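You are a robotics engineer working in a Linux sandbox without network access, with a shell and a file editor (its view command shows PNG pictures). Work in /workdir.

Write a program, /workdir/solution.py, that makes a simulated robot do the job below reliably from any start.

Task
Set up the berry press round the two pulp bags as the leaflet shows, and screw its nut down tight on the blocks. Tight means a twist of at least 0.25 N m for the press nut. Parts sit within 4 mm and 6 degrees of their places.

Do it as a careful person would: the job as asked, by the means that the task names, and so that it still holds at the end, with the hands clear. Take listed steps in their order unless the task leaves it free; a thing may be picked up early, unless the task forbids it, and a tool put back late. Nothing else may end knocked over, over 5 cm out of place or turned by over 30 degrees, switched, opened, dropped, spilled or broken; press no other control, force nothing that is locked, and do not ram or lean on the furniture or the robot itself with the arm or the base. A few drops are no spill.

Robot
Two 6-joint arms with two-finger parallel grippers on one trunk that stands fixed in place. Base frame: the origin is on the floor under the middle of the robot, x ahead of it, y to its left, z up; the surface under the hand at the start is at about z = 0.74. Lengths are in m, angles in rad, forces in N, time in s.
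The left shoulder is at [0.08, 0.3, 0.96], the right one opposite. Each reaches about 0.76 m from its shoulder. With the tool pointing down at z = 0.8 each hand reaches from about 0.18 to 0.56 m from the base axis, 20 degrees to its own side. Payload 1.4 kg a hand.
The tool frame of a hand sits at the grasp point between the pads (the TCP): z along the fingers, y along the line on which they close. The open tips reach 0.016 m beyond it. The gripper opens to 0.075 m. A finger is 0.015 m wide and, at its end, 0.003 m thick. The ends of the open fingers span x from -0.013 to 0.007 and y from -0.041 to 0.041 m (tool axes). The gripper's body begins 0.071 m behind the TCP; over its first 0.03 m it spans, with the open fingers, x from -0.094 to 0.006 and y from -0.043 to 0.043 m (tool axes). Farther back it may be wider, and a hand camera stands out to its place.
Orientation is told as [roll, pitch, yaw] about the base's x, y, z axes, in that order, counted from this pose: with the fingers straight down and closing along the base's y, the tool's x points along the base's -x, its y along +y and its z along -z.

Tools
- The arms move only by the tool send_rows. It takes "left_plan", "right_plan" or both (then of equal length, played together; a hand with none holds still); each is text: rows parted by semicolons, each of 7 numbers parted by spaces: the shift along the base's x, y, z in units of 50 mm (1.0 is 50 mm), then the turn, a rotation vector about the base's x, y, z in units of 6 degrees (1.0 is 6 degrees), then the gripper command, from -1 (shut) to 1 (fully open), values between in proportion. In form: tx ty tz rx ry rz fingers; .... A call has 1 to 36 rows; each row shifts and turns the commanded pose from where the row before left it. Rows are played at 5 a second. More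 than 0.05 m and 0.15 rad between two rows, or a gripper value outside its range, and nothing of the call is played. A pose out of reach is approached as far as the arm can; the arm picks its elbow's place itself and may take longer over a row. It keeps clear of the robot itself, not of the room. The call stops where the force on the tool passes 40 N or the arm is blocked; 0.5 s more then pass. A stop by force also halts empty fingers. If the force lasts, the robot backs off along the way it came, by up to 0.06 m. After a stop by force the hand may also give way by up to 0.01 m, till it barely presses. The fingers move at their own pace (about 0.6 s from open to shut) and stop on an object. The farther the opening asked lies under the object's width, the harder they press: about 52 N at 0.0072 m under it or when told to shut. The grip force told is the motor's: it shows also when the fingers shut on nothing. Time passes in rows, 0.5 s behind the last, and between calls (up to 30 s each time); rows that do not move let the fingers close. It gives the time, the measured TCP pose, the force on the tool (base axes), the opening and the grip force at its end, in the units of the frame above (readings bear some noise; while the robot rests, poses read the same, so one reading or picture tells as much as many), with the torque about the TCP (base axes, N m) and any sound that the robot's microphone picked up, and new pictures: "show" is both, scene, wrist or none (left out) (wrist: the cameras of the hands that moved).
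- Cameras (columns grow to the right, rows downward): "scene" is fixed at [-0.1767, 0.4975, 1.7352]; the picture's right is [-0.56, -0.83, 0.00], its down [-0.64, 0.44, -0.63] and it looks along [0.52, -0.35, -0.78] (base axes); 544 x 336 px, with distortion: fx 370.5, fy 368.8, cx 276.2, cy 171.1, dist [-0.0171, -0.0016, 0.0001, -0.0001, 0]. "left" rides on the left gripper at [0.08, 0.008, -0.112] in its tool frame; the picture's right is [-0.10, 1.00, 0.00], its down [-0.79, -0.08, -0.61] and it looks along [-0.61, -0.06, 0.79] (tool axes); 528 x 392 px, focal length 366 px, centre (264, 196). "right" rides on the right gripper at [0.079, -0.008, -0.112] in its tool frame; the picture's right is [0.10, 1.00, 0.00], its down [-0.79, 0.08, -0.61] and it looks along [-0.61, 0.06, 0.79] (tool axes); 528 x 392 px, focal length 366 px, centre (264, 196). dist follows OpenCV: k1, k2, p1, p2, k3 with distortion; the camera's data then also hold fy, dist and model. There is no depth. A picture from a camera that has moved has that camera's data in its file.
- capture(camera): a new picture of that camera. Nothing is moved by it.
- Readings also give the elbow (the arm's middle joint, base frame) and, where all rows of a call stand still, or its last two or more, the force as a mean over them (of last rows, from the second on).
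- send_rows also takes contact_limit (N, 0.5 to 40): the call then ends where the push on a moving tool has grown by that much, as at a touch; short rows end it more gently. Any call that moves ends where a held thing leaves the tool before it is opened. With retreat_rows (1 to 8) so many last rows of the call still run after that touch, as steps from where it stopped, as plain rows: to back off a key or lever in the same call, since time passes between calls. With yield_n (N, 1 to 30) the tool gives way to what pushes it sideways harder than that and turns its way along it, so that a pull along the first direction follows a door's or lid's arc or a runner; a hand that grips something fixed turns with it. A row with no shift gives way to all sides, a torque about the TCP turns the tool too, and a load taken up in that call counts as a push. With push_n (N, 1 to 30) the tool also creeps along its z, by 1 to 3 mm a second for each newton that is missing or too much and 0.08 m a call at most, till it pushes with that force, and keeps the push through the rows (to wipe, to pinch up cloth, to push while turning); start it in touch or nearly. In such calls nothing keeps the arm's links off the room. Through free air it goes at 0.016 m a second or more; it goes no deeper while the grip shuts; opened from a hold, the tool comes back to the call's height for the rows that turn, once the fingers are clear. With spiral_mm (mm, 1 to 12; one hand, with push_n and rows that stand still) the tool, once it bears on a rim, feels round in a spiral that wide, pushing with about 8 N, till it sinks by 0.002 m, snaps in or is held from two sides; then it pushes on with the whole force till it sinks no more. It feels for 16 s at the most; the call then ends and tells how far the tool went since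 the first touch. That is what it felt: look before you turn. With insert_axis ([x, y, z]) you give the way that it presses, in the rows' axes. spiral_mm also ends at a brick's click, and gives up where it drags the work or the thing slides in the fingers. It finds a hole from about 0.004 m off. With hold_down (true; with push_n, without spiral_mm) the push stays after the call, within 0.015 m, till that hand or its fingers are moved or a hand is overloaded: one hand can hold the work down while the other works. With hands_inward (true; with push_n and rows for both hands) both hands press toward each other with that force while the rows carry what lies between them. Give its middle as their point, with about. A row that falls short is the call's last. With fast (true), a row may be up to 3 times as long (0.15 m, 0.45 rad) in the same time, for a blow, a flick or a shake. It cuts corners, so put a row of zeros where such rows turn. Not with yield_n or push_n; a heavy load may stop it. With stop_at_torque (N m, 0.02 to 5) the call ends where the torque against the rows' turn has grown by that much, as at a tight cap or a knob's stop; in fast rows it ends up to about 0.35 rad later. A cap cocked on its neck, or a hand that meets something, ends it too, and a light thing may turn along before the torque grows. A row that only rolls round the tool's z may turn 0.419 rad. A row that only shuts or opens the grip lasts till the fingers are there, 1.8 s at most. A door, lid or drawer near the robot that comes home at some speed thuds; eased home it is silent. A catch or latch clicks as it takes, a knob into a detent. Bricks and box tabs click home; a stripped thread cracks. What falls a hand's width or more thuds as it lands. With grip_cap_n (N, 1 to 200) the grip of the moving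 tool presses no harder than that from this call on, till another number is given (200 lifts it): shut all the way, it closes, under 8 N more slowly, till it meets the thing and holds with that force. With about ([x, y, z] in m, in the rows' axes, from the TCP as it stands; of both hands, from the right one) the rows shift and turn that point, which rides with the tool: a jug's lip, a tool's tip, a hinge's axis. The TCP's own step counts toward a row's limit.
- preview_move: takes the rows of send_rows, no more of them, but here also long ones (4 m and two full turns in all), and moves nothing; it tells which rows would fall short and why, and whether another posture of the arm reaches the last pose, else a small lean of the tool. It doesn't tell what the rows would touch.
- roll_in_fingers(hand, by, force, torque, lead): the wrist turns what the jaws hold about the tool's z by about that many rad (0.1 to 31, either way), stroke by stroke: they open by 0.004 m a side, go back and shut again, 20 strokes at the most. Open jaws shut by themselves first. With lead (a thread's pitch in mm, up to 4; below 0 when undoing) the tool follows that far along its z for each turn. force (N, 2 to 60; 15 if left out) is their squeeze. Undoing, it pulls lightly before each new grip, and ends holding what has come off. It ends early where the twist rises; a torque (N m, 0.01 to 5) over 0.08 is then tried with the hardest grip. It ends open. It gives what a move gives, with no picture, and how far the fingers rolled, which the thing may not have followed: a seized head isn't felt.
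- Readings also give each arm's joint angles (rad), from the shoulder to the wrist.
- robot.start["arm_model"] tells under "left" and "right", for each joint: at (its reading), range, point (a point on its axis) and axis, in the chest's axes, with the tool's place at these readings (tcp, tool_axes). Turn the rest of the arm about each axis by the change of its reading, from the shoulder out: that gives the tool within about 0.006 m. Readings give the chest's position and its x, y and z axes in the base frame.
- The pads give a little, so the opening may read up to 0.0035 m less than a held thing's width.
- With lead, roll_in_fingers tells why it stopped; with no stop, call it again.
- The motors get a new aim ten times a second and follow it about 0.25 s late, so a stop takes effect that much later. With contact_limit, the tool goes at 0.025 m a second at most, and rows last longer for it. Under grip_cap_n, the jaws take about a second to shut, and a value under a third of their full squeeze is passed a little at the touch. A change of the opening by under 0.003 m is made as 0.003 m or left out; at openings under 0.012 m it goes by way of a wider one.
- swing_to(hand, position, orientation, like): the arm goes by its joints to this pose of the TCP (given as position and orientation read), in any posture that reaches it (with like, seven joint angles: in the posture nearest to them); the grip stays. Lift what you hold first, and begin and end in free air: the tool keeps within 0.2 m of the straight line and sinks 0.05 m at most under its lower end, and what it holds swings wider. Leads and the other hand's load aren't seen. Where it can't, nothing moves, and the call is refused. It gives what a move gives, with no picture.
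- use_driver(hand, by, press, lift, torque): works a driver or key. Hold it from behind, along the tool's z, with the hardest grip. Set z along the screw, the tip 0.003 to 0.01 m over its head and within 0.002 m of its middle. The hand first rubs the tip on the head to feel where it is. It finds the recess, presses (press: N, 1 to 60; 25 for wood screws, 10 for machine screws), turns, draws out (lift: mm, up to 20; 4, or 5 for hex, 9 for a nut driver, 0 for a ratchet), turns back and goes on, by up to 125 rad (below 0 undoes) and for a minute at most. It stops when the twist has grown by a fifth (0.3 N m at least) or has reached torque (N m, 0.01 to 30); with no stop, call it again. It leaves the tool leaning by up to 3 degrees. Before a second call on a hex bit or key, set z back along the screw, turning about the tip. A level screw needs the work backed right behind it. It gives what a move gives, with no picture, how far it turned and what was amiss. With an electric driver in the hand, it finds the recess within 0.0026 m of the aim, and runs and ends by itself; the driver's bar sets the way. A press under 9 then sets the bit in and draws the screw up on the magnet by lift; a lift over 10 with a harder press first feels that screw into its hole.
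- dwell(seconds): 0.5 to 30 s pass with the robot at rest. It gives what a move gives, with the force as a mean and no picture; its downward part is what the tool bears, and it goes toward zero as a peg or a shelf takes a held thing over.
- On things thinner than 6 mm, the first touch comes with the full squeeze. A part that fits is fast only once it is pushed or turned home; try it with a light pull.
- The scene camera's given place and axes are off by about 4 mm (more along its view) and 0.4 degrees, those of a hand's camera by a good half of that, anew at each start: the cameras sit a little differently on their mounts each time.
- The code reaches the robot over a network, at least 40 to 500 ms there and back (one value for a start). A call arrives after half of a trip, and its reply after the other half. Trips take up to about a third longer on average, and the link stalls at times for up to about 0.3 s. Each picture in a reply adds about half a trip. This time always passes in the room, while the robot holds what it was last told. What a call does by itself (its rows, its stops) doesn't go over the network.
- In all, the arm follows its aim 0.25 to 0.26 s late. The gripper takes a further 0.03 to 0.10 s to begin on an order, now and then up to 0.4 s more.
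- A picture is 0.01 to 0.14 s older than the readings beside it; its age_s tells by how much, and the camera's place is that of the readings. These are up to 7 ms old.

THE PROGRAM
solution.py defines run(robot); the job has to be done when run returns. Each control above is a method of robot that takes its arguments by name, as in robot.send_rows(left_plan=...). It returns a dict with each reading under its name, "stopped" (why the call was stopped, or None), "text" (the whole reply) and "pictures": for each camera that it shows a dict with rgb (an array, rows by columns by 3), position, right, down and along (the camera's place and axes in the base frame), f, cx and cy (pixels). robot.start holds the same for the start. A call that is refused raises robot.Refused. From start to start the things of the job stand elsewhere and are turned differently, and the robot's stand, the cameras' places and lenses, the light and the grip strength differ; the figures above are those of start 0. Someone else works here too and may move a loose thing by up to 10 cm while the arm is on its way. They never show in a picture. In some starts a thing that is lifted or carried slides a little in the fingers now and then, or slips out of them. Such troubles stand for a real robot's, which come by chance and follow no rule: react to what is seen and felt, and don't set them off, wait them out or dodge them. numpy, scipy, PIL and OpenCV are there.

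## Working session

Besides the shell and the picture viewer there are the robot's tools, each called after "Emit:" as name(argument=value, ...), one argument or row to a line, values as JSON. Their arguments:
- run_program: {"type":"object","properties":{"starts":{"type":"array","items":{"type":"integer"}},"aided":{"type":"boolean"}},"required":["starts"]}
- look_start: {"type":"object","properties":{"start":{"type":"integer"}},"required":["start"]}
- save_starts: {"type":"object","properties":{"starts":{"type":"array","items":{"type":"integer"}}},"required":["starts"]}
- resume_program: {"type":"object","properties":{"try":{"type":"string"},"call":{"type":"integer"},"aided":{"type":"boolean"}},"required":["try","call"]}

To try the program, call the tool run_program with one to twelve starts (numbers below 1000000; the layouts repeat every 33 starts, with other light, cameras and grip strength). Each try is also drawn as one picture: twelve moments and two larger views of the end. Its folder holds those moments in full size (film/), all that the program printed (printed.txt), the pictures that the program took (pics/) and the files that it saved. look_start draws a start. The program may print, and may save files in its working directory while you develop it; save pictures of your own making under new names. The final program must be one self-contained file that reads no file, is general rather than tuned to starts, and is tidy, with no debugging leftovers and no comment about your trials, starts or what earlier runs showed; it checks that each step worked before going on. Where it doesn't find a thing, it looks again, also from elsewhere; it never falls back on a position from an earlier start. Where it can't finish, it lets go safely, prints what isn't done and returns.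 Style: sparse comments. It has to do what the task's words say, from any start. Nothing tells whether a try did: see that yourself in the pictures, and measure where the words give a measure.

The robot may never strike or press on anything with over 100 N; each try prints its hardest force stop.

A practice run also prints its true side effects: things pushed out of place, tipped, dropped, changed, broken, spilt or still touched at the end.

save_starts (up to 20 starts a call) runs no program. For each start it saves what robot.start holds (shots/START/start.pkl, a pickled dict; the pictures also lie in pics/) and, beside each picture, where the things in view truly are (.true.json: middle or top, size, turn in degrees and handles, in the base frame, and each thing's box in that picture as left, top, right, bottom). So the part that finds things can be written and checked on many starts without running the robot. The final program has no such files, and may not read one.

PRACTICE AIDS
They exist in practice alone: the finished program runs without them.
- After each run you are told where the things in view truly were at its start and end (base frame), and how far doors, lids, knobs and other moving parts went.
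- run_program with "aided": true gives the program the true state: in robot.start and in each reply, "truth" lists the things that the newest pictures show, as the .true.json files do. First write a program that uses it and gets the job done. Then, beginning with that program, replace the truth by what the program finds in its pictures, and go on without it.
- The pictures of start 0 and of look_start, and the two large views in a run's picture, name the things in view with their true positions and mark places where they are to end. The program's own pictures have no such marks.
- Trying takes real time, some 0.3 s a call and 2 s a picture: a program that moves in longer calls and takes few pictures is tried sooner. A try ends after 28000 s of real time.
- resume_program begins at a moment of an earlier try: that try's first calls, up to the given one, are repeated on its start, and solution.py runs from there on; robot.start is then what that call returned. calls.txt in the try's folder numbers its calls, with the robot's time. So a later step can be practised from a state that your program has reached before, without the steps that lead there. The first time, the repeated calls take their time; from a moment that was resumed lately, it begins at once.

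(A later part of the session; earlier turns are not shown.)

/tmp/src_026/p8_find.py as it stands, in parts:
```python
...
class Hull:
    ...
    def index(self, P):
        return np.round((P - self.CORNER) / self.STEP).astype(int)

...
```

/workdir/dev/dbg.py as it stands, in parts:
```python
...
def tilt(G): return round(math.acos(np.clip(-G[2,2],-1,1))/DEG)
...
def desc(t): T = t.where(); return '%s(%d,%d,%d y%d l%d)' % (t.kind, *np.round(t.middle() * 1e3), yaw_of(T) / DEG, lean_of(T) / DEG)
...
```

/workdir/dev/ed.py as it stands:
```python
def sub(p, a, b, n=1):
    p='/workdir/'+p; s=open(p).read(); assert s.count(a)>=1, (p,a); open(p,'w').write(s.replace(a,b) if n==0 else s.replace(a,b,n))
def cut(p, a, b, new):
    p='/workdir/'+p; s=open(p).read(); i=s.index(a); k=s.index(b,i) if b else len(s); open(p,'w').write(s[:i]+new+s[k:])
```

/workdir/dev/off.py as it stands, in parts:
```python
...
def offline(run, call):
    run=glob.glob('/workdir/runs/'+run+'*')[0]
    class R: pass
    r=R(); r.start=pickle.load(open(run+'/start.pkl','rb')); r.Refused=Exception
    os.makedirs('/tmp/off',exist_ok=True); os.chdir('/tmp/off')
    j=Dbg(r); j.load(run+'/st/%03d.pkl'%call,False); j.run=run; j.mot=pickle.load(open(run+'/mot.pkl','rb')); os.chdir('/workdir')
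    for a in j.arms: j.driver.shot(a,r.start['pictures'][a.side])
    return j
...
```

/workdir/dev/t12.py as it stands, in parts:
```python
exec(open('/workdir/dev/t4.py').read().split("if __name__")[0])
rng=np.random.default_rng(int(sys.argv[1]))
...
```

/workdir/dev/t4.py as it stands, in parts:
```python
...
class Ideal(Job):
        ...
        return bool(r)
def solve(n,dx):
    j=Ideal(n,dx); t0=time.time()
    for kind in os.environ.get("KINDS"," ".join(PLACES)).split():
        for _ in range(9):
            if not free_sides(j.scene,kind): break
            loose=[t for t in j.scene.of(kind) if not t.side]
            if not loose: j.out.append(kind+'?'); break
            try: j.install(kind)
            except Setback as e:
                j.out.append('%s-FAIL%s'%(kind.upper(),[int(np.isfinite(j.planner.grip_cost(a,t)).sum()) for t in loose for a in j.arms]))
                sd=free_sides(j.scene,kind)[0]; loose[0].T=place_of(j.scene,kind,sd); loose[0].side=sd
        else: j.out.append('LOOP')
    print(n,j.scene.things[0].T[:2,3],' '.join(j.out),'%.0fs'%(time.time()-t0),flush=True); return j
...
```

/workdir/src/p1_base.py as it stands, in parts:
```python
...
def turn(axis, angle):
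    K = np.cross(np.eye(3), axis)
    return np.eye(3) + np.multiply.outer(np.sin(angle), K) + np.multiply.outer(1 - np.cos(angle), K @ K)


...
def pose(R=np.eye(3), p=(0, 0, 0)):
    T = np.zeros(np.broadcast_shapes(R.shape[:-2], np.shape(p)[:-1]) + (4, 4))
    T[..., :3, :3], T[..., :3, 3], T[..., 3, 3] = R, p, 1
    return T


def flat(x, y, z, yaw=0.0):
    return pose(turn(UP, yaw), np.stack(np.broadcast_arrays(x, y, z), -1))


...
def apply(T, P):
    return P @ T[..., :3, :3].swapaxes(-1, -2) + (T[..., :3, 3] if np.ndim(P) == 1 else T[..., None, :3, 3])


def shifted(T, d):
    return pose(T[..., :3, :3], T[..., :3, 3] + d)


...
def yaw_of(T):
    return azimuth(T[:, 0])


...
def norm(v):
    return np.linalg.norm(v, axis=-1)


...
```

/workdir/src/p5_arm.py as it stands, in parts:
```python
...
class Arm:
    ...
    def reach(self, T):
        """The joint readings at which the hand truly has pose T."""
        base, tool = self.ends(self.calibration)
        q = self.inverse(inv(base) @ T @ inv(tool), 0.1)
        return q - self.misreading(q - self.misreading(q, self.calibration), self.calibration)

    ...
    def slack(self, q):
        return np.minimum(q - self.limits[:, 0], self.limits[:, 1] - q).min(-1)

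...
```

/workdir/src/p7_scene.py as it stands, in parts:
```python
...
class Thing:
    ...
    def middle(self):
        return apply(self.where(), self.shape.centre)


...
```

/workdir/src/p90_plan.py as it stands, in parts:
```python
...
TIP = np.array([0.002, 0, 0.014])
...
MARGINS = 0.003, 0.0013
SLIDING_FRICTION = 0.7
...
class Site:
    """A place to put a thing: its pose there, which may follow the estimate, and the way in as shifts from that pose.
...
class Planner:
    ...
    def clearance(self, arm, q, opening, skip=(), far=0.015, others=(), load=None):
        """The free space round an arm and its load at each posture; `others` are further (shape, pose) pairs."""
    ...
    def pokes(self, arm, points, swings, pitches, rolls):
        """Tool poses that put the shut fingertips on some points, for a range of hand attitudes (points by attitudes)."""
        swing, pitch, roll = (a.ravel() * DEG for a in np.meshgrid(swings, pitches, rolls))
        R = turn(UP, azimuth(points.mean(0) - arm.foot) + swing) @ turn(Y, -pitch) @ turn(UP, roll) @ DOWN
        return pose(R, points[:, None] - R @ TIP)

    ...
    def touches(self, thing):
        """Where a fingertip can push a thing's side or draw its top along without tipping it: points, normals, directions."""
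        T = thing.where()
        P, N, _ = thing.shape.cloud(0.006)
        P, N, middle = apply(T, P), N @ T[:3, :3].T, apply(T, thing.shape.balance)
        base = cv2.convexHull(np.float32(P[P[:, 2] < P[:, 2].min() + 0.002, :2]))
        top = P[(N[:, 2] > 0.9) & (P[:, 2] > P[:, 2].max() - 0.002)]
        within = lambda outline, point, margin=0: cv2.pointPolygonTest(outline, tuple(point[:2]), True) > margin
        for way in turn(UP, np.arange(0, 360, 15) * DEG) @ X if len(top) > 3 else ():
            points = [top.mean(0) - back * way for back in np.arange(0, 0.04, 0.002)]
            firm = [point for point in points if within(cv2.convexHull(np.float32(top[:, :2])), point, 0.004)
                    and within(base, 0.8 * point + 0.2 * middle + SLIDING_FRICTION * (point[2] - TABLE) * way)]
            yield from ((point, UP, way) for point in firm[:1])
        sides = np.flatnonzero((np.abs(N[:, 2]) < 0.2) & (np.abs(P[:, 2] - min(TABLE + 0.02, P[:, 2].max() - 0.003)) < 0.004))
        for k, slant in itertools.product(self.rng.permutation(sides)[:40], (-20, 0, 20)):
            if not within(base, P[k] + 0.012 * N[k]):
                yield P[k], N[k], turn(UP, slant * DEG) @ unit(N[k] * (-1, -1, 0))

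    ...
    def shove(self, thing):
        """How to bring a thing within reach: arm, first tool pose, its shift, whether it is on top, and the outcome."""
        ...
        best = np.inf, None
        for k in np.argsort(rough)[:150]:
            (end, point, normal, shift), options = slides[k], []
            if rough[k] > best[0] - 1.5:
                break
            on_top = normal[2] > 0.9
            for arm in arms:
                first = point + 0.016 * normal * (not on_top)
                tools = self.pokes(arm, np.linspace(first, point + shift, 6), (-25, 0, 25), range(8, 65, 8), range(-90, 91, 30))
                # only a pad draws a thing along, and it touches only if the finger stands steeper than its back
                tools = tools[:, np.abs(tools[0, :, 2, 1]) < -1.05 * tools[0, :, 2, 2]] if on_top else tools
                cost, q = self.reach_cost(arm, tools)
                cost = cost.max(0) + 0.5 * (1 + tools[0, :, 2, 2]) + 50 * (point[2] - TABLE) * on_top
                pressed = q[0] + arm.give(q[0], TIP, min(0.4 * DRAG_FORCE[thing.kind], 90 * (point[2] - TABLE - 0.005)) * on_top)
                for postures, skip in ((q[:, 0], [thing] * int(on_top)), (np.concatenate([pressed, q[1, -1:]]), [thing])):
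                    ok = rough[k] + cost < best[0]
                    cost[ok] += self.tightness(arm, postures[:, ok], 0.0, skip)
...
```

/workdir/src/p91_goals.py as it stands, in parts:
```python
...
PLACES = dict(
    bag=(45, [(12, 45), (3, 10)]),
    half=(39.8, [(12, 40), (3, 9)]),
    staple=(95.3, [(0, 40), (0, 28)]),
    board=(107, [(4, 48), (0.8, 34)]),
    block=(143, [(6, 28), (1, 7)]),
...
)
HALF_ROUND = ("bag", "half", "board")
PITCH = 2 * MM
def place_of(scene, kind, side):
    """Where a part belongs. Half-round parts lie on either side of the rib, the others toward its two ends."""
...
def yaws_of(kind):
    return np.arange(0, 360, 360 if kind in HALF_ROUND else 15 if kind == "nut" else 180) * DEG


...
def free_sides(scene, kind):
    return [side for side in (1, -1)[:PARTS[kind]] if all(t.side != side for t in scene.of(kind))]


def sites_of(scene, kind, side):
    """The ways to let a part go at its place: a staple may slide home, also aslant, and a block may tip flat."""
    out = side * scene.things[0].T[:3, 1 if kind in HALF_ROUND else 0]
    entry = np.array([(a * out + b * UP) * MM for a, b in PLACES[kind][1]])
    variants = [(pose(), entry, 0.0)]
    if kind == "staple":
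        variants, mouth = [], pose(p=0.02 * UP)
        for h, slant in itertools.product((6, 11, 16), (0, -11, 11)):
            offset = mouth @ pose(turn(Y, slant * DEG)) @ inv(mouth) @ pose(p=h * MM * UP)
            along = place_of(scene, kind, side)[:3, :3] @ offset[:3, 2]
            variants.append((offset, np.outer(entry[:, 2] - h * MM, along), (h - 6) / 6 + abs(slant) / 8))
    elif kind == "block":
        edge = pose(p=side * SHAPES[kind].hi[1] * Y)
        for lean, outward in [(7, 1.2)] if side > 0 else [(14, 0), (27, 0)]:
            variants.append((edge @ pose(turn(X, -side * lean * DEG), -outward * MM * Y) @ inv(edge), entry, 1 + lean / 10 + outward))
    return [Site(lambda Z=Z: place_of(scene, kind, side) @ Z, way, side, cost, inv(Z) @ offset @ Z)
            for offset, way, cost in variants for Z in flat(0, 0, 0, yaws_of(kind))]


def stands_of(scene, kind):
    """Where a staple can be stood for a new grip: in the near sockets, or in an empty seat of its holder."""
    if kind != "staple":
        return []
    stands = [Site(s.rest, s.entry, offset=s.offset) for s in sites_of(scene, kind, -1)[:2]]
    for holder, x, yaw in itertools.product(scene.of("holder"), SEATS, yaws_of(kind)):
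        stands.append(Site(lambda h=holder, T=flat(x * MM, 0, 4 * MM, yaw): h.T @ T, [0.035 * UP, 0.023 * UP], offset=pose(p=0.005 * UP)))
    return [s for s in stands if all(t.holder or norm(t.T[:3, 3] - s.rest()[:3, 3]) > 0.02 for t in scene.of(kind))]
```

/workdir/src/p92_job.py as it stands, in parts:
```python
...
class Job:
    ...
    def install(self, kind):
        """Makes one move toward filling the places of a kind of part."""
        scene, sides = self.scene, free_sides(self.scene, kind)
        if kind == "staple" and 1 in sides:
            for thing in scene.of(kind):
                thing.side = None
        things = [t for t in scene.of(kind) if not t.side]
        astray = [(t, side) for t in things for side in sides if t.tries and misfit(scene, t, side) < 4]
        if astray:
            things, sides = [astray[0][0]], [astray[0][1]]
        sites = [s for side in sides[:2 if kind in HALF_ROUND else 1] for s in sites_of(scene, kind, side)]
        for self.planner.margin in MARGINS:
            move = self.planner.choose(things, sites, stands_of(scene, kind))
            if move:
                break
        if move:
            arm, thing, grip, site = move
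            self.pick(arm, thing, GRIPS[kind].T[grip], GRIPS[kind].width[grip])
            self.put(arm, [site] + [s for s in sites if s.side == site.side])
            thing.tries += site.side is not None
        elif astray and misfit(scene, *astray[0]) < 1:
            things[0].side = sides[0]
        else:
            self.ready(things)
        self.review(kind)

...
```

```bash
cd /workdir && cat > /tmp/e.py <<'E'
exec(open('/workdir/dev/ed.py').read())
P,J,G='src/p90_plan.py','src/p92_job.py','src/p91_goals.py'
cut(G,"        for lean, outward in [(7, 1.2)]","    return [Site(lambda Z=Z",'''        # the far block leans toward the spindle and has to keep off it
        for lean, yaw in itertools.product((7, 11), (0, -2.5, 2.5)) if side > 0 else ((14, 0), (27, 0)):
            outward = lean / 5.5 * (side > 0)
            offset = flat(0, -outward * MM, 0, yaw * DEG) @ edge @ pose(turn(X, -side * lean * DEG)) @ inv(edge)
            variants.append((offset, entry, 1 + lean / 10 + outward + abs(yaw) / 2))
''')
cut(G,"def stands_of(scene, kind):",None,'''def stands_of(scene, kind):
    """Where a part can be stood off the table for a new grip: in its near place, or a staple in an empty seat of its holder."""
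    ready = kind in RESTAGED and not any(free_sides(scene, earlier) for earlier in list(PLACES)[:list(PLACES).index(kind)])
    stands = [Site(s.rest, s.entry, offset=s.offset) for s in sites_of(scene, kind, -1)[:2 * ready]]
    for holder, x, yaw in itertools.product(scene.of("holder") * (kind == "staple"), SEATS, yaws_of(kind)):
        stands.append(Site(lambda h=holder, T=flat(x * MM, 0, 4 * MM, yaw): h.T @ T, [0.035 * UP, 0.023 * UP], offset=pose(p=0.005 * UP)))
    return [s for s in stands if all(t.holder or norm(t.T[:3, 3] - s.rest()[:3, 3]) > 0.02 for t in scene.of(kind))]
''')
sub(G,'HALF_ROUND = ("bag", "half", "board")','HALF_ROUND, RESTAGED = ("bag", "half", "board"), ("staple", "block")')
sub(J,'if kind == "staple" and 1 in sides:','if kind in RESTAGED and 1 in sides:')
sub('dev/t4.py',"def solve(n,dx):\n    j=Ideal(n,dx); t0=time.time()\n    for kind in os.environ.get(\"KINDS\",\" \".join(PLACES)).split():\n","def solve(n,dx):\n    j=Ideal(n,dx); t0=time.time()\n    for kind in PLACES:\n        if kind not in os.environ.get('KINDS',kind):\n            for t,sd in zip(j.scene.of(kind),(1,-1)): t.T=place_of(j.scene,kind,sd); t.side=sd\n            while free_sides(j.scene,kind): sd=free_sides(j.scene,kind)[0]; j.scene.add(kind,place_of(j.scene,kind,sd),STANDING).side=sd\n            continue\n")
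E
python3 /tmp/e.py && export OMP_NUM_THREADS=1 OPENBLAS_NUM_THREADS=1 && (KINDS="block" timeout 560 python3 dev/t4.py 0 2 11 21 27 32 > /tmp/o1 2>&1 & (KINDS="block" timeout 560 python3 dev/t4.py 4 2 11 21 27; KINDS="block" timeout 560 python3 dev/t4.py -4 2 11 21) > /tmp/o2 2>&1; wait; cat /tmp/o1 /tmp/o2)
```

```text
2 [ 0.59 -0.02] blo~R35(2,1) blo+4.2R63(3,5) bloR35(2,1) 7s
11 [0.54 0.03] blo+3.0R35(2,4) PUSHr(-14,53,tilt64,turn18,4s) DRAGr(-51,-193,tilt56,turn0,14s) bloR42(2,0) 43s
21 [ 0.54 -0.02] blo+3.0R49(2,4) DRAGr(-141,-141,tilt56,turn0,1s) bloR14(1,1) 17s
27 [0.54 0.03] blo+3.0L49(2,3) bloR42(1,0) 9s
32 [0.54 0.13] blo+3.0L42(1,3) bloL49(2,0) 8s
2 [ 0.59 -0.02] blo~R56(3,1) blo+3.0L77(4,4) bloR56(2,1) 7s
11 [0.54 0.03] blo+3.0R35(2,4) PUSHr(-14,53,tilt64,turn11,4s) BLOCK-FAIL[0, 0] 54s
21 [ 0.54 -0.02] blo+3.0R49(2,4) DRAGr(-100,-173,tilt56,turn0,1s) bloR35(2,0) 17s
27 [0.54 0.03] blo+3.0L49(2,3) bloR42(1,0) 9s
2 [ 0.59 -0.02] blo+5.3R56(3,6) bloR35(2,0) 6s
11 [0.54 0.03] bloR42(2,1) DRAGr(-15,-57,tilt56,turn0,5s) DRAGr(-173,-46,tilt56,turn0,5s) blo+2.4R14(1,3) 34s
21 [ 0.54 -0.02] bloR56(3,1) DRAGr(-173,-100,tilt56,turn0,3s) blo+2.4R21(1,3) 20s
```

```bash
cd /workdir && export OMP_NUM_THREADS=1 OPENBLAS_NUM_THREADS=1; cat > /tmp/a.py <<'E'
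exec(open('/workdir/dev/off.py').read())
j=offline('035_start143',269); sc=j.scene; pl=j.planner; arm=j.arms[1]
t=[t for t in sc.of('block') if not t.side][0]; print(desc(t), desc(sc.things[0]))
top=t.middle()+0.0128*UP
for along in (0,-0.02,-0.04):
    p=top+along*t.T[:3,0]
    sw,pi,ro=range(-45,46,15),range(40,69,4),range(-135,136,15)
    tools=pl.pokes(arm,p[None],sw,pi,ro)[0]; S,Pi,Ro=(a.ravel() for a in np.meshgrid(sw,pi,ro))
    q=arm.reach(np.array([tools,shifted(tools,LIFT)])); sl=arm.slack(q).min(0)
    ratio=np.abs(tools[:,2,1])/-tools[:,2,2]; ok=(ratio<1.05)&(sl>0)
    cl=pl.clearance(arm,q[0][ok],np.zeros(ok.sum()),[t],0.03)
    k=np.argsort(-np.minimum(cl/0.012,sl[ok]/0.2))[:6]
    print(np.round(p*1e3),ok.sum(),[(int(S[ok][i]),int(Pi[ok][i]),int(Ro[ok][i]),'sl%.2f cl%.0f r%.2f'%(sl[ok][i],cl[i]*1e3,ratio[ok][i])) for i in k])
t0=time.time(); r=pl.shove(t); print(time.time()-t0, r and (r[0].side,tilt(r[1]),r[1][2,:3],r[2]*1e3,r[3],apply(r[4],t.shape.centre),yaw_of(r[4])/DEG))
E
python3 /tmp/a.py
```

```text
block(754,-74,753 y-60 l0) press(544,34,836 y0 l0)
[754. -74. 765.] 19 [(0, 48, -120, 'sl0.06 cl18 r0.96'), (0, 64, -30, 'sl0.16 cl2 r1.03'), (15, 64, 30, 'sl0.18 cl2 r1.03'), (0, 64, 30, 'sl0.16 cl2 r1.03'), (-15, 64, -30, 'sl0.19 cl1 r1.03'), (-15, 64, -15, 'sl0.08 cl-4 r0.53')]
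[744. -57. 765.] 26 [(0, 48, -120, 'sl0.07 cl17 r0.96'), (15, 60, 30, 'sl0.06 cl14 r0.87'), (0, 64, -30, 'sl0.22 cl2 r1.03'), (15, 64, 30, 'sl0.24 cl2 r1.03'), (0, 64, 30, 'sl0.22 cl2 r1.03'), (0, 60, 30, 'sl0.02 cl14 r0.87')]
[735. -39. 765.] 38 [(15, 60, 30, 'sl0.13 cl14 r0.87'), (0, 60, 30, 'sl0.10 cl5 r0.87'), (0, 60, -15, 'sl0.06 cl5 r0.45'), (0, 60, 15, 'sl0.06 cl7 r0.45'), (0, 48, -120, 'sl0.07 cl3 r0.96'), (0, 60, 0, 'sl0.05 cl6 r0.00')]
4.665708541870117 None
```

```bash
cd /workdir && cat > /tmp/e.py <<'E'
exec(open('/workdir/dev/ed.py').read())
P,J,G='src/p90_plan.py','src/p92_job.py','src/p91_goals.py'
cut(P,"        for way in turn(UP, np.arange(0, 360, 15) * DEG) @ X if len(top) > 3 else ():","        sides = np.flatnonzero(",'''        if len(top) > 3:
            outline, centre = cv2.convexHull(np.float32(top[:, :2])), top.mean(0)
            long = np.linalg.svd(top - centre, full_matrices=False)[2][0]
            aside = ((top - centre) @ long).max() - 0.016
            for way, along in itertools.product(turn(UP, np.arange(0, 360, 15) * DEG) @ X, (0, -aside, aside) if aside > 0.01 else (0,)):
                points = [centre + along * long - back * way for back in np.arange(0, 0.04, 0.002)]
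                firm = [point for point in points if within(outline, point, 0.004)
                        and within(base, 0.8 * point + 0.2 * middle + SLIDING_FRICTION * (point[2] - TABLE) * way)]
                yield from ((point, UP, way) for point in firm[:1])
''')
sub(P,"(-25, 0, 25), range(8, 65, 8), range(-90, 91, 30))","range(-30, 31, 15), range(12, 67, 6), range(-120, 121, 30))")
E
python3 /tmp/e.py; export OMP_NUM_THREADS=1 OPENBLAS_NUM_THREADS=1; cat > dev/t17.py <<'E'
exec(open('/workdir/dev/off.py').read())
for a in sys.argv[1:]:
    run,call,kind=a.split(':')
    try: j=offline(run,int(call))
    except Exception as e: print(a,repr(e)); continue
    sc=j.scene; pl=j.planner
    t=max([t for t in sc.of(kind) if not t.side],key=lambda t:t.middle()[0]); t0=time.time()
    for pl.margin in MARGINS:
        r=pl.shove(t)
        if r: break
    print(a,desc(t),'%.0fs'%(time.time()-t0), r and (r[0].side,tilt(r[1]),np.round(r[1][2,:3],2),'at',np.round(apply(inv(t.T)@r[1],TIP)*1e3),'by',np.round(r[2]*1e3),'top' if r[3] else 'side','turn%d'%(gap(t.T,r[4])[5]/DEG),'slack %.2f'%r[0].slack(r[0].reach(r[1]))),flush=True)
E
for r in 026_start110 025_start21 026_start126 026_start121 026_start109 025_start26; do echo $r $(grep -m1 " SHOVE " runs/$r/log.txt | cut -d' ' -f1,4); done
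```

```text
026_start110 c229 block(754,-75,753
025_start21 c210 block(744,-136,753
026_start126 c33 bag(685,-64,771
026_start121 c50 bag(602,-138,771
026_start109 c40 bag(618,-160,771
025_start26 c28 bag(692,-232,771
```

```bash
cd /workdir && wc -l src/*.py && cat dev/t17.py && cat src/p91_goals.py
```

```text
   120 src/p1_base.py
   169 src/p2_mesh.py
   108 src/p3_shapes.py
    80 src/p4_view.py
   115 src/p5_arm.py
    98 src/p6_drive.py
   190 src/p7_scene.py
   249 src/p8_find.py
   466 src/p90_plan.py
    75 src/p91_goals.py
   482 src/p92_job.py
  2152 total
exec(open('/workdir/dev/off.py').read())
for a in sys.argv[1:]:
    run,call,kind=a.split(':')
    try: j=offline(run,int(call))
    except Exception as e: print(a,repr(e)); continue
    sc=j.scene; pl=j.planner
    t=max([t for t in sc.of(kind) if not t.side],key=lambda t:t.middle()[0]); t0=time.time()
    for pl.margin in MARGINS:
        r=pl.shove(t)
        if r: break
    print(a,desc(t),'%.0fs'%(time.time()-t0), r and (r[0].side,tilt(r[1]),np.round(r[1][2,:3],2),'at',np.round(apply(inv(t.T)@r[1],TIP)*1e3),'by',np.round(r[2]*1e3),'top' if r[3] else 'side','turn%d'%(gap(t.T,r[4])[5]/DEG),'slack %.2f'%r[0].slack(r[0].reach(r[1]))),flush=True)


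# ---------------------------------------------------------------- what the leaflet shows

# kind: height over the table, and the way in as (outward, upward) shifts, all in mm
PLACES = dict(
    bag=(45, [(12, 45), (3, 10)]),
    half=(39.8, [(12, 40), (3, 9)]),
    staple=(95.3, [(0, 40), (0, 28)]),
    board=(107, [(4, 48), (0.8, 34)]),
    block=(143, [(6, 28), (1, 7)]),
    nut=(181, [(0, 35), (0, 18)]),
)
HALF_ROUND, RESTAGED = ("bag", "half", "board"), ("staple", "block")
PITCH = 2 * MM


def place_of(scene, kind, side):
    """Where a part belongs. Half-round parts lie on either side of the rib, the others toward its two ends."""
    offset = dict(staple=SOCKET[1], block=24).get(kind, 0)
    T = scene.things[0].T @ flat(side * offset * MM, 0, PLACES[kind][0] * MM, side * math.pi / 2)
    halves = [half for half in scene.of("half") if half.side]
    if kind == "staple" and len(halves) == 2:
        a, b = (apply(inv(T) @ half.T, SOCKET * (1, -side * half.side, 1) * MM) for half in halves)
        T = T @ flat(*(a + b)[:2] / 2, 0, 0.25 * math.atan((b - a)[1] / (b - a)[0]))
    return T


def yaws_of(kind):
    return np.arange(0, 360, 360 if kind in HALF_ROUND else 15 if kind == "nut" else 180) * DEG


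def misfit(scene, thing, side):
    """How far a part is from a place, as a share of what is allowed."""
    T, centre = place_of(scene, thing.kind, side), pose(p=thing.shape.centre)
    if thing.kind == "nut":
        x, y, z = apply(inv(T), thing.where()[:3, 3])
        return max(math.hypot(x, y) / (4 * MM), z / (4 * MM), lean_of(thing.where()) / (6 * DEG))
    error = gap(T @ flat(0, 0, 0, yaws_of(thing.kind)) @ centre, thing.where() @ centre)
    return np.maximum(norm(error[:, :3]) / (4 * MM), norm(error[:, 3:]) / (6 * DEG)).min()


def free_sides(scene, kind):
    return [side for side in (1, -1)[:PARTS[kind]] if all(t.side != side for t in scene.of(kind))]


def sites_of(scene, kind, side):
    """The ways to let a part go at its place: a staple may slide home, also aslant, and a block may tip flat."""
    out = side * scene.things[0].T[:3, 1 if kind in HALF_ROUND else 0]
    entry = np.array([(a * out + b * UP) * MM for a, b in PLACES[kind][1]])
    variants = [(pose(), entry, 0.0)]
    if kind == "staple":
        variants, mouth = [], pose(p=0.02 * UP)
        for h, slant in itertools.product((6, 11, 16), (0, -11, 11)):
            offset = mouth @ pose(turn(Y, slant * DEG)) @ inv(mouth) @ pose(p=h * MM * UP)
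            along = place_of(scene, kind, side)[:3, :3] @ offset[:3, 2]
            variants.append((offset, np.outer(entry[:, 2] - h * MM, along), (h - 6) / 6 + abs(slant) / 8))
    elif kind == "block":
        edge = pose(p=side * SHAPES[kind].hi[1] * Y)
        # the far block leans toward the spindle and has to keep off it
        for lean, yaw in itertools.product((7, 11), (0, -2.5, 2.5)) if side > 0 else ((14, 0), (27, 0)):
            outward = lean / 5.5 * (side > 0)
            offset = flat(0, -outward * MM, 0, yaw * DEG) @ edge @ pose(turn(X, -side * lean * DEG)) @ inv(edge)
            variants.append((offset, entry, 1 + lean / 10 + outward + abs(yaw) / 2))
    return [Site(lambda Z=Z: place_of(scene, kind, side) @ Z, way, side, cost, inv(Z) @ offset @ Z)
            for offset, way, cost in variants for Z in flat(0, 0, 0, yaws_of(kind))]


def stands_of(scene, kind):
    """Where a part can be stood off the table for a new grip: in its near place, or a staple in an empty seat of its holder."""
    ready = kind in RESTAGED and not any(free_sides(scene, earlier) for earlier in list(PLACES)[:list(PLACES).index(kind)])
    stands = [Site(s.rest, s.entry, offset=s.offset) for s in sites_of(scene, kind, -1)[:2 * ready]]
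    for holder, x, yaw in itertools.product(scene.of("holder") * (kind == "staple"), SEATS, yaws_of(kind)):
        stands.append(Site(lambda h=holder, T=flat(x * MM, 0, 4 * MM, yaw): h.T @ T, [0.035 * UP, 0.023 * UP], offset=pose(p=0.005 * UP)))
    return [s for s in stands if all(t.holder or norm(t.T[:3, 3] - s.rest()[:3, 3]) > 0.02 for t in scene.of(kind))]
```

```bash
cd /workdir && cat src/p92_job.py
```

```text
# ---------------------------------------------------------------- the job

# postures of the left arm, high over the table, from which the two cameras between them see all of it
TOUR = np.array([[0.2, -0.08, 1.71, 1.36, 1.75, 0.61], [-0.17, 0.09, 1.49, 1.37, 0.98, 1.44],
                 [-0.14, -0.21, 1.59, 1.32, 1.48, 1.72], [-0.46, 0.39, 0.99, 1.32, 1.54, 1.77],
                 [-0.42, 0.23, 1.27, 1.36, 1.72, 0.57], [-0.47, -0.11, 1.82, 1.31, 1.31, -1.43]])
PARTS = dict(leaflet=1, bag=2, half=2, holder=1, board=2, block=2, nut=1, staple=2)
GRIP_FORCE = dict(bag=42, half=45, staple=25, board=30, block=30, nut=40)
FIRST_LIMIT = dict(bag=0.8, half=0.6, staple=0.75, board=0.7, block=0.6, nut=0.8)
FRESH_GRIP = spread(1, (1.5, 1, 1.5))
SLIDE = spread((2, 0.3, 2), (0.5, 3, 0.5))
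# how a load may have slid: a factor on SLIDE, a swing about the pads in degrees, and the better fit that this asks for
SLIDES = [(0.02, 0, 0), (1, 0, 0.04), (16, 0, 0.1)] + [(9, swing, 0.16) for swing in (-100, -75, -50, -25, 25, 50, 75, 100)]
LET_GO = spread((2, 2, 1.2), (1.2, 1.2, 3))
JOSTLED = spread((0.7, 0.7, 0.1), (0.1, 0.1, 0.7))
TOUCH, TIGHTENING_FORCE = 24, 14.5


class Job:
    def __init__(self, robot):
        self.driver = Driver(robot)
        self.arms = self.driver.arms
        self.scene = Scene(self.arms)
        self.planner = Planner(self.scene)
        self.hints = {kind: [] for kind in PARTS}
        self.close_ups, self.fumbles, self.cranking, self.tight = [], 0, None, False

    def other(self, arm):
        return self.arms[arm is self.arms[0]]

    # ------------------------------------------------------------ moving

    def follow(self, arm, corners, pace, look=False, origin=None, **options):
        reply = self.driver.play({arm: self.driver.paced(arm, corners, pace, origin)}, 3, look=look, **options)
        if arm.load and arm.opening < 0.003:
            self.lose(arm.load, f"slipped from the {arm.side} hand")
        if reply["halted"]:
            raise Setback(f"the {arm.side} arm was stopped")
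        return reply["shots"]

    def travel(self, arm, goal, look=False):
        for attempt in range(3):
            corners = self.planner.route(arm, goal)
            if corners is not None:
                return self.follow(arm, corners, 0.022 if arm.load else 0.03, look)
            if attempt < 2:
                self.get_clear(arm)
            if attempt == 0 and np.abs(goal - arm.own(TOUR[0])).max() > 0.1:
                self.park(self.other(arm))
        raise Setback(f"the {arm.side} arm has no clear way")

    def park(self, arm):
        if np.abs(arm.q - arm.own(TOUR[0])).max() > 0.1:
            self.travel(arm, arm.own(TOUR[0]))

    def slide(self, arm, T, pace=0.01, look=False, **options):
        """Moves the hand in a straight line to its true pose T."""
        q = arm.reach(between(arm.hand(), T, 5))[1:]
        if arm.slack(q).min() < -0.06:
            raise Setback(f"the {arm.side} arm can't reach")
        return self.follow(arm, q, pace, look, **options)

    def rise(self, arm, height=LIFT[2], look=False):
        return self.follow(arm, [arm.raised(arm.q, h) for h in np.linspace(0, height, 5)[1:]], 0.01, look)

    def get_clear(self, arm):
        self.follow(arm, self.planner.way_out(arm), 0.004, free=False)

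    def settle(self, arm, T, within=0.0015):
        for tries in range(4):
            error = gap(arm.hand(), T)
            if tries > 1 and norm(error[:3]) > 0.007:
                raise Setback(f"the {arm.side} hand is blocked")
            if tries == 3 or norm(error[:3]) + 0.04 * norm(error[3:]) < within:
                break
            self.slide(arm, T, 0.005)

    # ------------------------------------------------------------ looking

    def see(self, shots):
        """Takes pictures into the estimate, and returns each thing's fit."""
        fits = [self.scene.observe(shot) for shot in shots]
        return {t: pooled([f[t] for f in fits]) for t in self.scene.things}

    def mind(self, arm, shots):
        """Follows the load. That it has slid in the fingers is believed only if it makes for a clearly better fit."""
        scene, thing, tries = self.scene, arm.load, []
        before, about = scene.state(), carried(thing.T[:3, 3])
        for doubt, swing, handicap in SLIDES:
            if swing and (tries[0][1].count < 40 or better(*tries[:3])[0] > 0.4):
                break
            scene.restore(before)
            scene.loosen(thing, doubt * about @ SLIDE @ about.T)
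            thing.T = pose(turn(Y, swing * DEG)) @ thing.T
            fit = self.see(shots)[thing]
            tries.append((fit.edges * min(fit.colour / 0.5, 1) - handicap * max(70 / (fit.count + 1), 1), fit, scene.state()))
            if not swing and (fit.count < 15 or fit.good and fit.edges > (0.5 if doubt >= 1 else 0.72)):
                break
        _, fit, state = better(*tries)
        scene.restore(state)
        if not fit.good and fit.count >= 40:
            raise Setback(f"the {thing.kind} has shifted in the {arm.side} hand")

    def lose(self, thing, why):
        self.forget(thing)
        raise Setback(f"the {thing.kind} {why}")

    def forget(self, thing):
        self.hints[thing.kind] = [thing.where()]
        if thing.holder:
            thing.holder.load = None
        self.scene.things.remove(thing)
        if thing.kind == "holder":
            self.scene.things = [t for t in self.scene.things if t.kind != "staple" or norm(t.middle() - thing.middle()) > 0.05]

    def watch(self, arm, thing, busy=None):
        q = self.planner.watching(arm, thing, busy)
        arm.asked = 0
        return [] if q is None else self.travel(arm, q, True)

    def tour(self, jitter):
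        shots = []
        for arm in self.arms:
            arm.asked = 0
            if self.scene.table is not None:
                self.park(arm)
        for q in TOUR + jitter * self.planner.rng.uniform(-1, 1, TOUR.shape) * (0.1, 0, 0, 0.1, 0.25, 0.25):
            paths = {arm: self.driver.paced(arm, [arm.own(q)], 0.035) for arm in self.arms}
            shots += self.driver.play(paths, 3, look=True)["shots"]
        return shots

    def missing(self):
        return [kind for kind, count in PARTS.items() for _ in range(count - len(self.scene.of(kind)))]

    def survey(self):
        """Looks the table over, drops the things that are no longer where they were, and finds all that is missing."""
        scene, shots, self.close_ups = self.scene, [], []
        for attempt in range(3):
            fresh, first = self.tour(attempt > 0), scene.table is None
            shots = fresh + shots[:12]
            if first:
                find_press(scene, shots)
                if not scene.things:
                    continue
            else:
                for thing in scene.things[1:]:
                    scene.loosen(thing, JOSTLED)
                fits = [scene.observe(shot) for shot in fresh]
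                enclosed = scene.of("bag") * (not free_sides(scene, "half"))
                for thing in scene.things[1:]:
                    if thing in scene.things and thing not in enclosed and sum(int(f[thing].bad) - int(f[thing].good) for f in fits) > 0:
                        self.forget(thing)
            hull = Hull(scene, shots)
            scene.table = hull.table() if first else scene.table
            found = [self.find(shots, hull, kind, not first) for kind in self.missing()]
            if first:
                recalibrate(scene, shots)
            elif any(found):
                self.see(shots + self.close_ups)
            count_staves(scene, shots)
            if not self.missing() or attempt and not any(kind in PLACES for kind in self.missing()):
                return
        raise Setback("not found: " + ", ".join(self.missing() if scene.things else ["press"]))

    def find(self, shots, hull, kind, closely):
        """Adds a thing of this kind to the scene if there is one more of them."""
        scene, hints = self.scene, list(self.hints[kind])
        if kind == "staple":
            hints += [holder.T @ pose(p=(x * MM, 0, 4 * MM)) for holder in scene.of("holder") for x in SEATS]
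        if kind in PLACES and self.hints[kind]:
            hints += [place_of(scene, kind, side) for side in free_sides(scene, kind)]
        loaded = kind == "holder" and not scene.of("staple")
        best = guess_lying(scene, shots, hull, "loaded_holder" if loaded else kind, hints)
        if closely and kind in PLACES and best[0] < SURE + 0.05:
            lumps = Hull(scene, shots, step=0.008, count=(110, 188, 27)).lumps(kind, scene.table)
            for point in itertools.islice(lumps, 3):
                close_ups = self.look_at(point)
                best = better(best, guess_lying(scene, close_ups, hull, kind, hints))
                if best[0] < SURE + 0.1:
                    best = better(best, guess_tumbled(scene, shots, close_ups, kind, point))
                if best[0] > SURE:
                    break
        if best[1] is not None:
            hull.clear(SHAPES[kind], best[1])
            return scene.add(kind, *best[1:])

    def look_at(self, point):
        shots = []
        for arm in self.arms:
            for q in self.planner.lookouts(arm, point):
                shots += self.travel(arm, q, True)
            self.park(arm)
        self.see(shots)
        self.close_ups += shots
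        return shots

    # ------------------------------------------------------------ handling

    def approach(self, arm, thing, target, above=LIFT):
        """Brings the hand over a tool pose that goes with a thing, and makes sure that nothing there has been moved."""
        self.park(self.other(arm))
        self.scene.loosen(thing, spread((3, 3, 0), (0, 0, 2)))
        fits = self.see(self.travel(arm, arm.reach(shifted(target(), above)), True))
        if not fits[thing].good and not fits[thing].bad:
            fits[thing] = self.see(self.watch(self.other(arm), thing, arm.reach(target())))[thing]
        for near, fit in fits.items():
            loose = near.kind in GRIPS and not near.side and norm(near.middle() - thing.middle()) < 0.15
            if not fit.good if near is thing else loose and fit.gone:
                self.lose(near, "is not where it was")
        self.settle(arm, shifted(target(), above), 0.003)

    def pick(self, arm, thing, grip, width, above=LIFT):
        target = lambda: thing.T @ grip
        costs = self.planner.hold_costs(arm, thing, target()[None], width[None], [above])
        arm.asked = min(width + PICK_GAPS[costs.argmin()], WIDEST)
        self.approach(arm, thing, target, above)
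        shots = self.slide(arm, target(), 0.007, True, contact_limit=TOUCH)
        if norm(gap(arm.hand(), target())[:3]) > 0.008:
            raise Setback(f"the {arm.side} hand can't get down to the {thing.kind}")
        if self.see(shots)[thing].gone:
            self.lose(thing, "is not where it was")
        self.settle(arm, target(), 0.002)
        self.driver.jaws(arm, 0, 6, grip_cap_n=GRIP_FORCE[thing.kind])
        if abs(arm.opening - width) > 0.008 or arm.opening < 0.003:
            self.driver.jaws(arm, width + PICK_GAPS[-1], 4)
            self.lose(thing, "was not gripped")
        along_pads = gap(pose(), inv(target()) @ arm.hand()) * (1, 0, 1, 0, 1, 0)
        held = inv(grip @ nudged(pose(), along_pads))
        arm.load, self.fumbles, about = thing, 0, carried(held[:3, 3])
        self.scene.put(thing, held, about @ FRESH_GRIP @ about.T, arm)
        self.mind(arm, self.rise(arm, look=True))

    def suits(self, arm, site):
        """Whether the hand can bring its load to a site, as that sits in the fingers now."""
        q = arm.reach(site.where() @ inv(arm.load.T))[None]
        return arm.slack(q)[0] > -0.03 and self.planner.clearance(arm, q, arm.opening, [arm.load])[0] > self.planner.margin / 2

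    def put(self, arm, sites):
        """Sets the load down at the first of the sites, or at another if that suits the grip better."""
        thing, helper, watched = arm.load, self.other(arm), []
        target = lambda shift=0: shifted(site.where(), shift) @ inv(thing.T)
        both = lambda shots: shots + [self.driver.capture(helper) for _ in watched]
        for _ in range(3):
            site = self.planner.landing(arm, sites) or sites[0]
            self.mind(arm, self.travel(arm, arm.reach(target(site.entry[0])), True))
            if self.suits(arm, site):
                watched = self.watch(helper, thing, arm.reach(target(site.entry[-1])))
                if watched:
                    self.mind(arm, [self.driver.capture(arm)] + watched)
            if self.suits(arm, site):
                self.mind(arm, both(self.slide(arm, target(site.entry[-1]), look=True)))
            if self.suits(arm, site):
                break
        else:
            raise Setback(f"the {thing.kind} can't be put down with this grip")
        for allowed in (0.004, 0.006, 0.008):
            self.settle(arm, target(site.entry[-1]))
            self.mind(arm, both(self.slide(arm, target(), 0.005, True, free=False)))
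            error, height = gap(site.where(), thing.where()), gap(site.rest(), thing.where())[2]
            if (error[2] < allowed or thing.kind == "staple" and height < 0.016) and norm(error[3:]) < 7 * DEG:
                break
            self.mind(arm, both(self.slide(arm, target(site.entry[-1]), look=True)))
        else:
            raise Setback(f"the {thing.kind} doesn't go down")
        if norm(error[:2]) > 0.0015 and thing.kind != "staple":
            self.settle(arm, target())
        self.let_go(arm, nudged(site.rest(), gap(site.where(), thing.where()) * (1, 1, 0, 0, 0, 1)))
        for neighbour in self.scene.things:
            if neighbour.side:
                self.scene.loosen(neighbour, JOSTLED)
        fit = self.see(both(self.rise(arm, look=True)))[thing]
        if not fit.good or site.side and (fit.edges < 0.5 or misfit(self.scene, thing, site.side) > 0.6):
            self.scene.loosen(thing, LET_GO)
            if not any([self.see(self.watch(a, thing))[thing].good for a in (arm, helper)]) and not fit.good:
                self.lose(thing, "is not where it was put")

    def let_go(self, arm, T):
        thing, arm.load = arm.load, None
        self.scene.put(thing, T, LET_GO)
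        self.follow(arm, [arm.q], 0.01, free=False)
        self.driver.jaws(arm, arm.opening + RELEASE_GAP + 0.001, 3)

    def put_aside(self, arm):
        """Sets the load down out of the way: squarely if that can be done, else by feel."""
        thing, planner = arm.load, self.planner
        self.get_clear(arm)
        self.fumbles += 1
        if self.fumbles < 3:
            site = planner.landing(arm, stands_of(self.scene, thing.kind)) or planner.landing(arm, planner.spots(thing))
            if site:
                return self.put(arm, [site])
        plan = planner.unloading(arm, thing, [(0, inv(thing.T), arm.opening)])[1]
        if plan:
            self.travel(arm, arm.reach(shifted(plan[-1] @ inv(thing.T), LIFT)))
        if not planner.may_drop(thing):
            raise Setback(f"there is nowhere to put the {thing.kind} down")
        self.feel_down(arm)

    def feel_down(self, arm):
        drop = apply(arm.load.where(), arm.load.shape.verts)[:, 2].min() - TABLE
        self.driver.play({arm: self.driver.paced(arm, [arm.raised(arm.q, -drop)], 0.005)}, free=False, contact_limit=12)
        self.let_go(arm, arm.load.where())
        self.rise(arm)

    def set_upright(self, thing):
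        """Takes a thing that has tumbled and lets it go low over the table, so that it tips back onto its foot."""
        plan = self.planner.righting(thing)
        if plan:
            arm, grip, width, T = plan
            self.pick(arm, thing, grip, width, (thing.T @ grip)[:3, :3] @ BACK_OFF)
            self.mind(arm, self.travel(arm, arm.reach(shifted(T @ inv(thing.T), LIFT)), True))
            self.slide(arm, T @ inv(thing.T), 0.007, free=False)
            self.let_go(arm, thing.where())
            self.slide(arm, arm.hand() @ pose(p=BACK_OFF), 0.005, free=False)
            self.rise(arm)
        return bool(plan)

    def shove(self, thing):
        """Pushes or draws a thing that can't be gripped where it lies to a better place."""
        plan = self.planner.shove(thing)
        if plan:
            arm, tool, shift, on_top, outcome = plan
            touch, arm.asked = inv(thing.T) @ tool, 0
            self.approach(arm, thing, lambda: thing.T @ touch)
            self.slide(arm, shifted(thing.T @ touch, 0.004 * UP * on_top), 0.007, free=False)
            q = arm.reach(shifted(thing.T @ touch, np.linspace(0, 1, 9)[:, None] * shift))
            q += arm.give(q, TIP, DRAG_FORCE[thing.kind] * on_top)
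            self.follow(arm, q[:1], 0.005, free=False)
            self.follow(arm, q, 0.004, free=False, origin=q[0], contact_limit=TOUCH)
            self.slide(arm, shifted(arm.hand(), -0.006 * unit(shift) * (not on_top) + 0.01 * UP), free=False)
            self.rise(arm)
            thing.T = outcome
        return bool(plan)

    def review(self, kind):
        """Notes which parts of a kind sit in their places. A near miss passes once it has been tried again,
        and a part that others cover is seen too poorly to be judged closely."""
        covered = any(t.side for later in list(PLACES)[list(PLACES).index(kind) + 1:] for t in self.scene.of(later))
        for thing in self.scene.of(kind):
            side = min((1, -1)[:PARTS[kind]], key=lambda side: misfit(self.scene, thing, side))
            limit = 2.0 if covered else 1.0 if thing.side else min(FIRST_LIMIT[kind] + 0.15 * max(thing.tries - 1, 0), 1.0)
            thing.side = side if misfit(self.scene, thing, side) < limit else None

    def install(self, kind):
        """Makes one move toward filling the places of a kind of part."""
        scene, sides = self.scene, free_sides(self.scene, kind)
        if kind in RESTAGED and 1 in sides:
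            for thing in scene.of(kind):
                thing.side = None
        things = [t for t in scene.of(kind) if not t.side]
        astray = [(t, side) for t in things for side in sides if t.tries and misfit(scene, t, side) < 4]
        if astray:
            things, sides = [astray[0][0]], [astray[0][1]]
        sites = [s for side in sides[:2 if kind in HALF_ROUND else 1] for s in sites_of(scene, kind, side)]
        for self.planner.margin in MARGINS:
            move = self.planner.choose(things, sites, stands_of(scene, kind))
            if move:
                break
        if move:
            arm, thing, grip, site = move
            self.pick(arm, thing, GRIPS[kind].T[grip], GRIPS[kind].width[grip])
            self.put(arm, [site] + [s for s in sites if s.side == site.side])
            thing.tries += site.side is not None
        elif astray and misfit(scene, *astray[0]) < 1:
            things[0].side = sides[0]
        else:
            self.ready(things)
        self.review(kind)

    def ready(self, things):
        """Makes one of some things fit to be gripped, and looks for it again."""
        for self.planner.margin, thing in itertools.product(MARGINS, things):
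            lying = apply(thing.T, thing.shape.verts)[:, 2].min() < TABLE + 0.0025
            means = [self.shove] * bool(lying) + [self.set_upright]
            if any(move(thing) for move in means[::-1 if upset(thing.kind, thing.T[2, :3]) > 10 * DEG else 1]):
                self.forget(thing)
                return self.survey()
        raise Setback(f"no way to move a {things[0].kind} was found")

    # ------------------------------------------------------------ the nut

    def play(self, nut):
        """How far the nut still is above the blocks."""
        return nut.T[2, 3] - max(block.T[2, 3] for block in self.scene.of("block")) - BLOCK_HEIGHT * MM

    def stroke(self, nut, hard):
        """Pushes a handle round with the shut fingertips. Returns whether the nut held against the push."""
        plan = self.planner.stroke(nut, hard, self.cranking)
        if plan is None:
            raise Setback("the nut's handles can't be reached")
        arm, R, start, touch, end = plan
        self.cranking, centre, radius = arm, nut.T[:3, 3], CRANK[0]
        tool = lambda a, ahead=0: pose(R, apply(flat(*centre, a), CRANK - ahead * Y) - R @ TIP)
        tip = lambda near: near + wrap(azimuth(apply(arm.hand(), TIP) - centre) - near)
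        self.park(self.other(arm))
        arm.asked = 0
        self.travel(arm, arm.reach(shifted(tool(start), CRANK_LIFT)))
        free = max(end, touch - max(self.play(nut) - 1.2 * MM, 0) / PITCH * 2 * math.pi)
        self.slide(arm, tool(start))
        self.follow(arm, arm.reach(tool(np.linspace(start, free, 16))), 0.008, free=False)
        now, ahead, held = tip(free), 0.009, False
        while free > end and not held and (now > end or ahead > 0.009) and now > end - 30 * DEG:
            reply = self.driver.play({arm: arm.reach(tool(now, ahead))[None]}, 3, free=False)
            before, now = now, tip(now)
            force = np.dot(reply.get(arm.side + "_mean force", reply[arm.side + "_contact_force"]), turn(UP, now) @ Y)
            stalled = (before - now) * radius < 0.005
            held = reply["halted"] or stalled and (not hard or ahead > 0.055 or ahead > 0.03 and force > TIGHTENING_FORCE)
            ahead = ahead + 0.004 if stalled else max(ahead - 0.004, 0.009)
        turned = max(touch - now, 0)
        nut.T = shifted(nut.T @ flat(0, 0, 0, -turned), -turned / (2 * math.pi) * PITCH * UP)
        self.scene.loosen(nut, spread((0.2, 0.2, 0.5), (0.2, 0.2, 8)))
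        self.slide(arm, tool(now + 10 * DEG), free=False)
        if not self.see(self.rise(arm, CRANK_LIFT[2], True))[nut].good:
            self.lose(nut, "is not seen on the spindle")
        return held

    def screw_down(self):
        nut = self.scene.of("nut")[0]
        if self.stroke(nut, False) and self.stroke(nut, True):
            if self.play(nut) > 0.002:
                raise Setback("the nut sticks before it reaches the blocks")
            self.tight = True

    # ------------------------------------------------------------ the whole

    def recover(self):
        """Puts down what is held, lifts the hands clear and takes a fresh look."""
        for arm in self.arms:
            arm.bias = np.zeros(6)
            if arm.load:
                self.put_aside(arm)
            for _ in range(4):
                if self.scene.table is not None and arm.hand()[2, 3] < TABLE + 0.12:
                    self.get_clear(arm)
        self.survey()

    def work(self):
        setbacks, unsure = [], True
        for _ in range(90):
            try:
                if unsure:
                    self.recover()
                    for kind in PLACES:
                        self.review(kind)
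                unsure, kinds = False, [kind for kind in PLACES if free_sides(self.scene, kind)]
                if kinds:
                    self.install(kinds[0])
                elif not self.tight:
                    self.screw_down()
                else:
                    return
            except Setback as setback:
                print(f"Setback: {setback}.")
                setbacks, unsure = setbacks + [str(setback)], True
                for arm in self.arms:
                    self.planner.shunned[arm].append(arm.hand())
                if len(setbacks) > 20 or setbacks[-3:] == setbacks[-1:] * 3 and setbacks[-1].startswith("no"):
                    return

    def withdraw(self):
        for arm in self.arms:
            try:
                if arm.load:
                    self.feel_down(arm)
                if self.scene.things:
                    self.park(arm)
            except Setback as setback:
                print(f"Setback: {setback}.")

    def report(self):
        undone = [f"a {kind} is not in its place" for kind in PLACES for _ in free_sides(self.scene, kind)]
        undone += ["the nut is not tight"] * (not self.tight)
        print("Not done: " + "; ".join(undone) + "." if undone else "The press is set up and its nut is tight.")


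def run(robot):
    job = Job(robot)
    job.work()
    job.withdraw()
    job.report()
```

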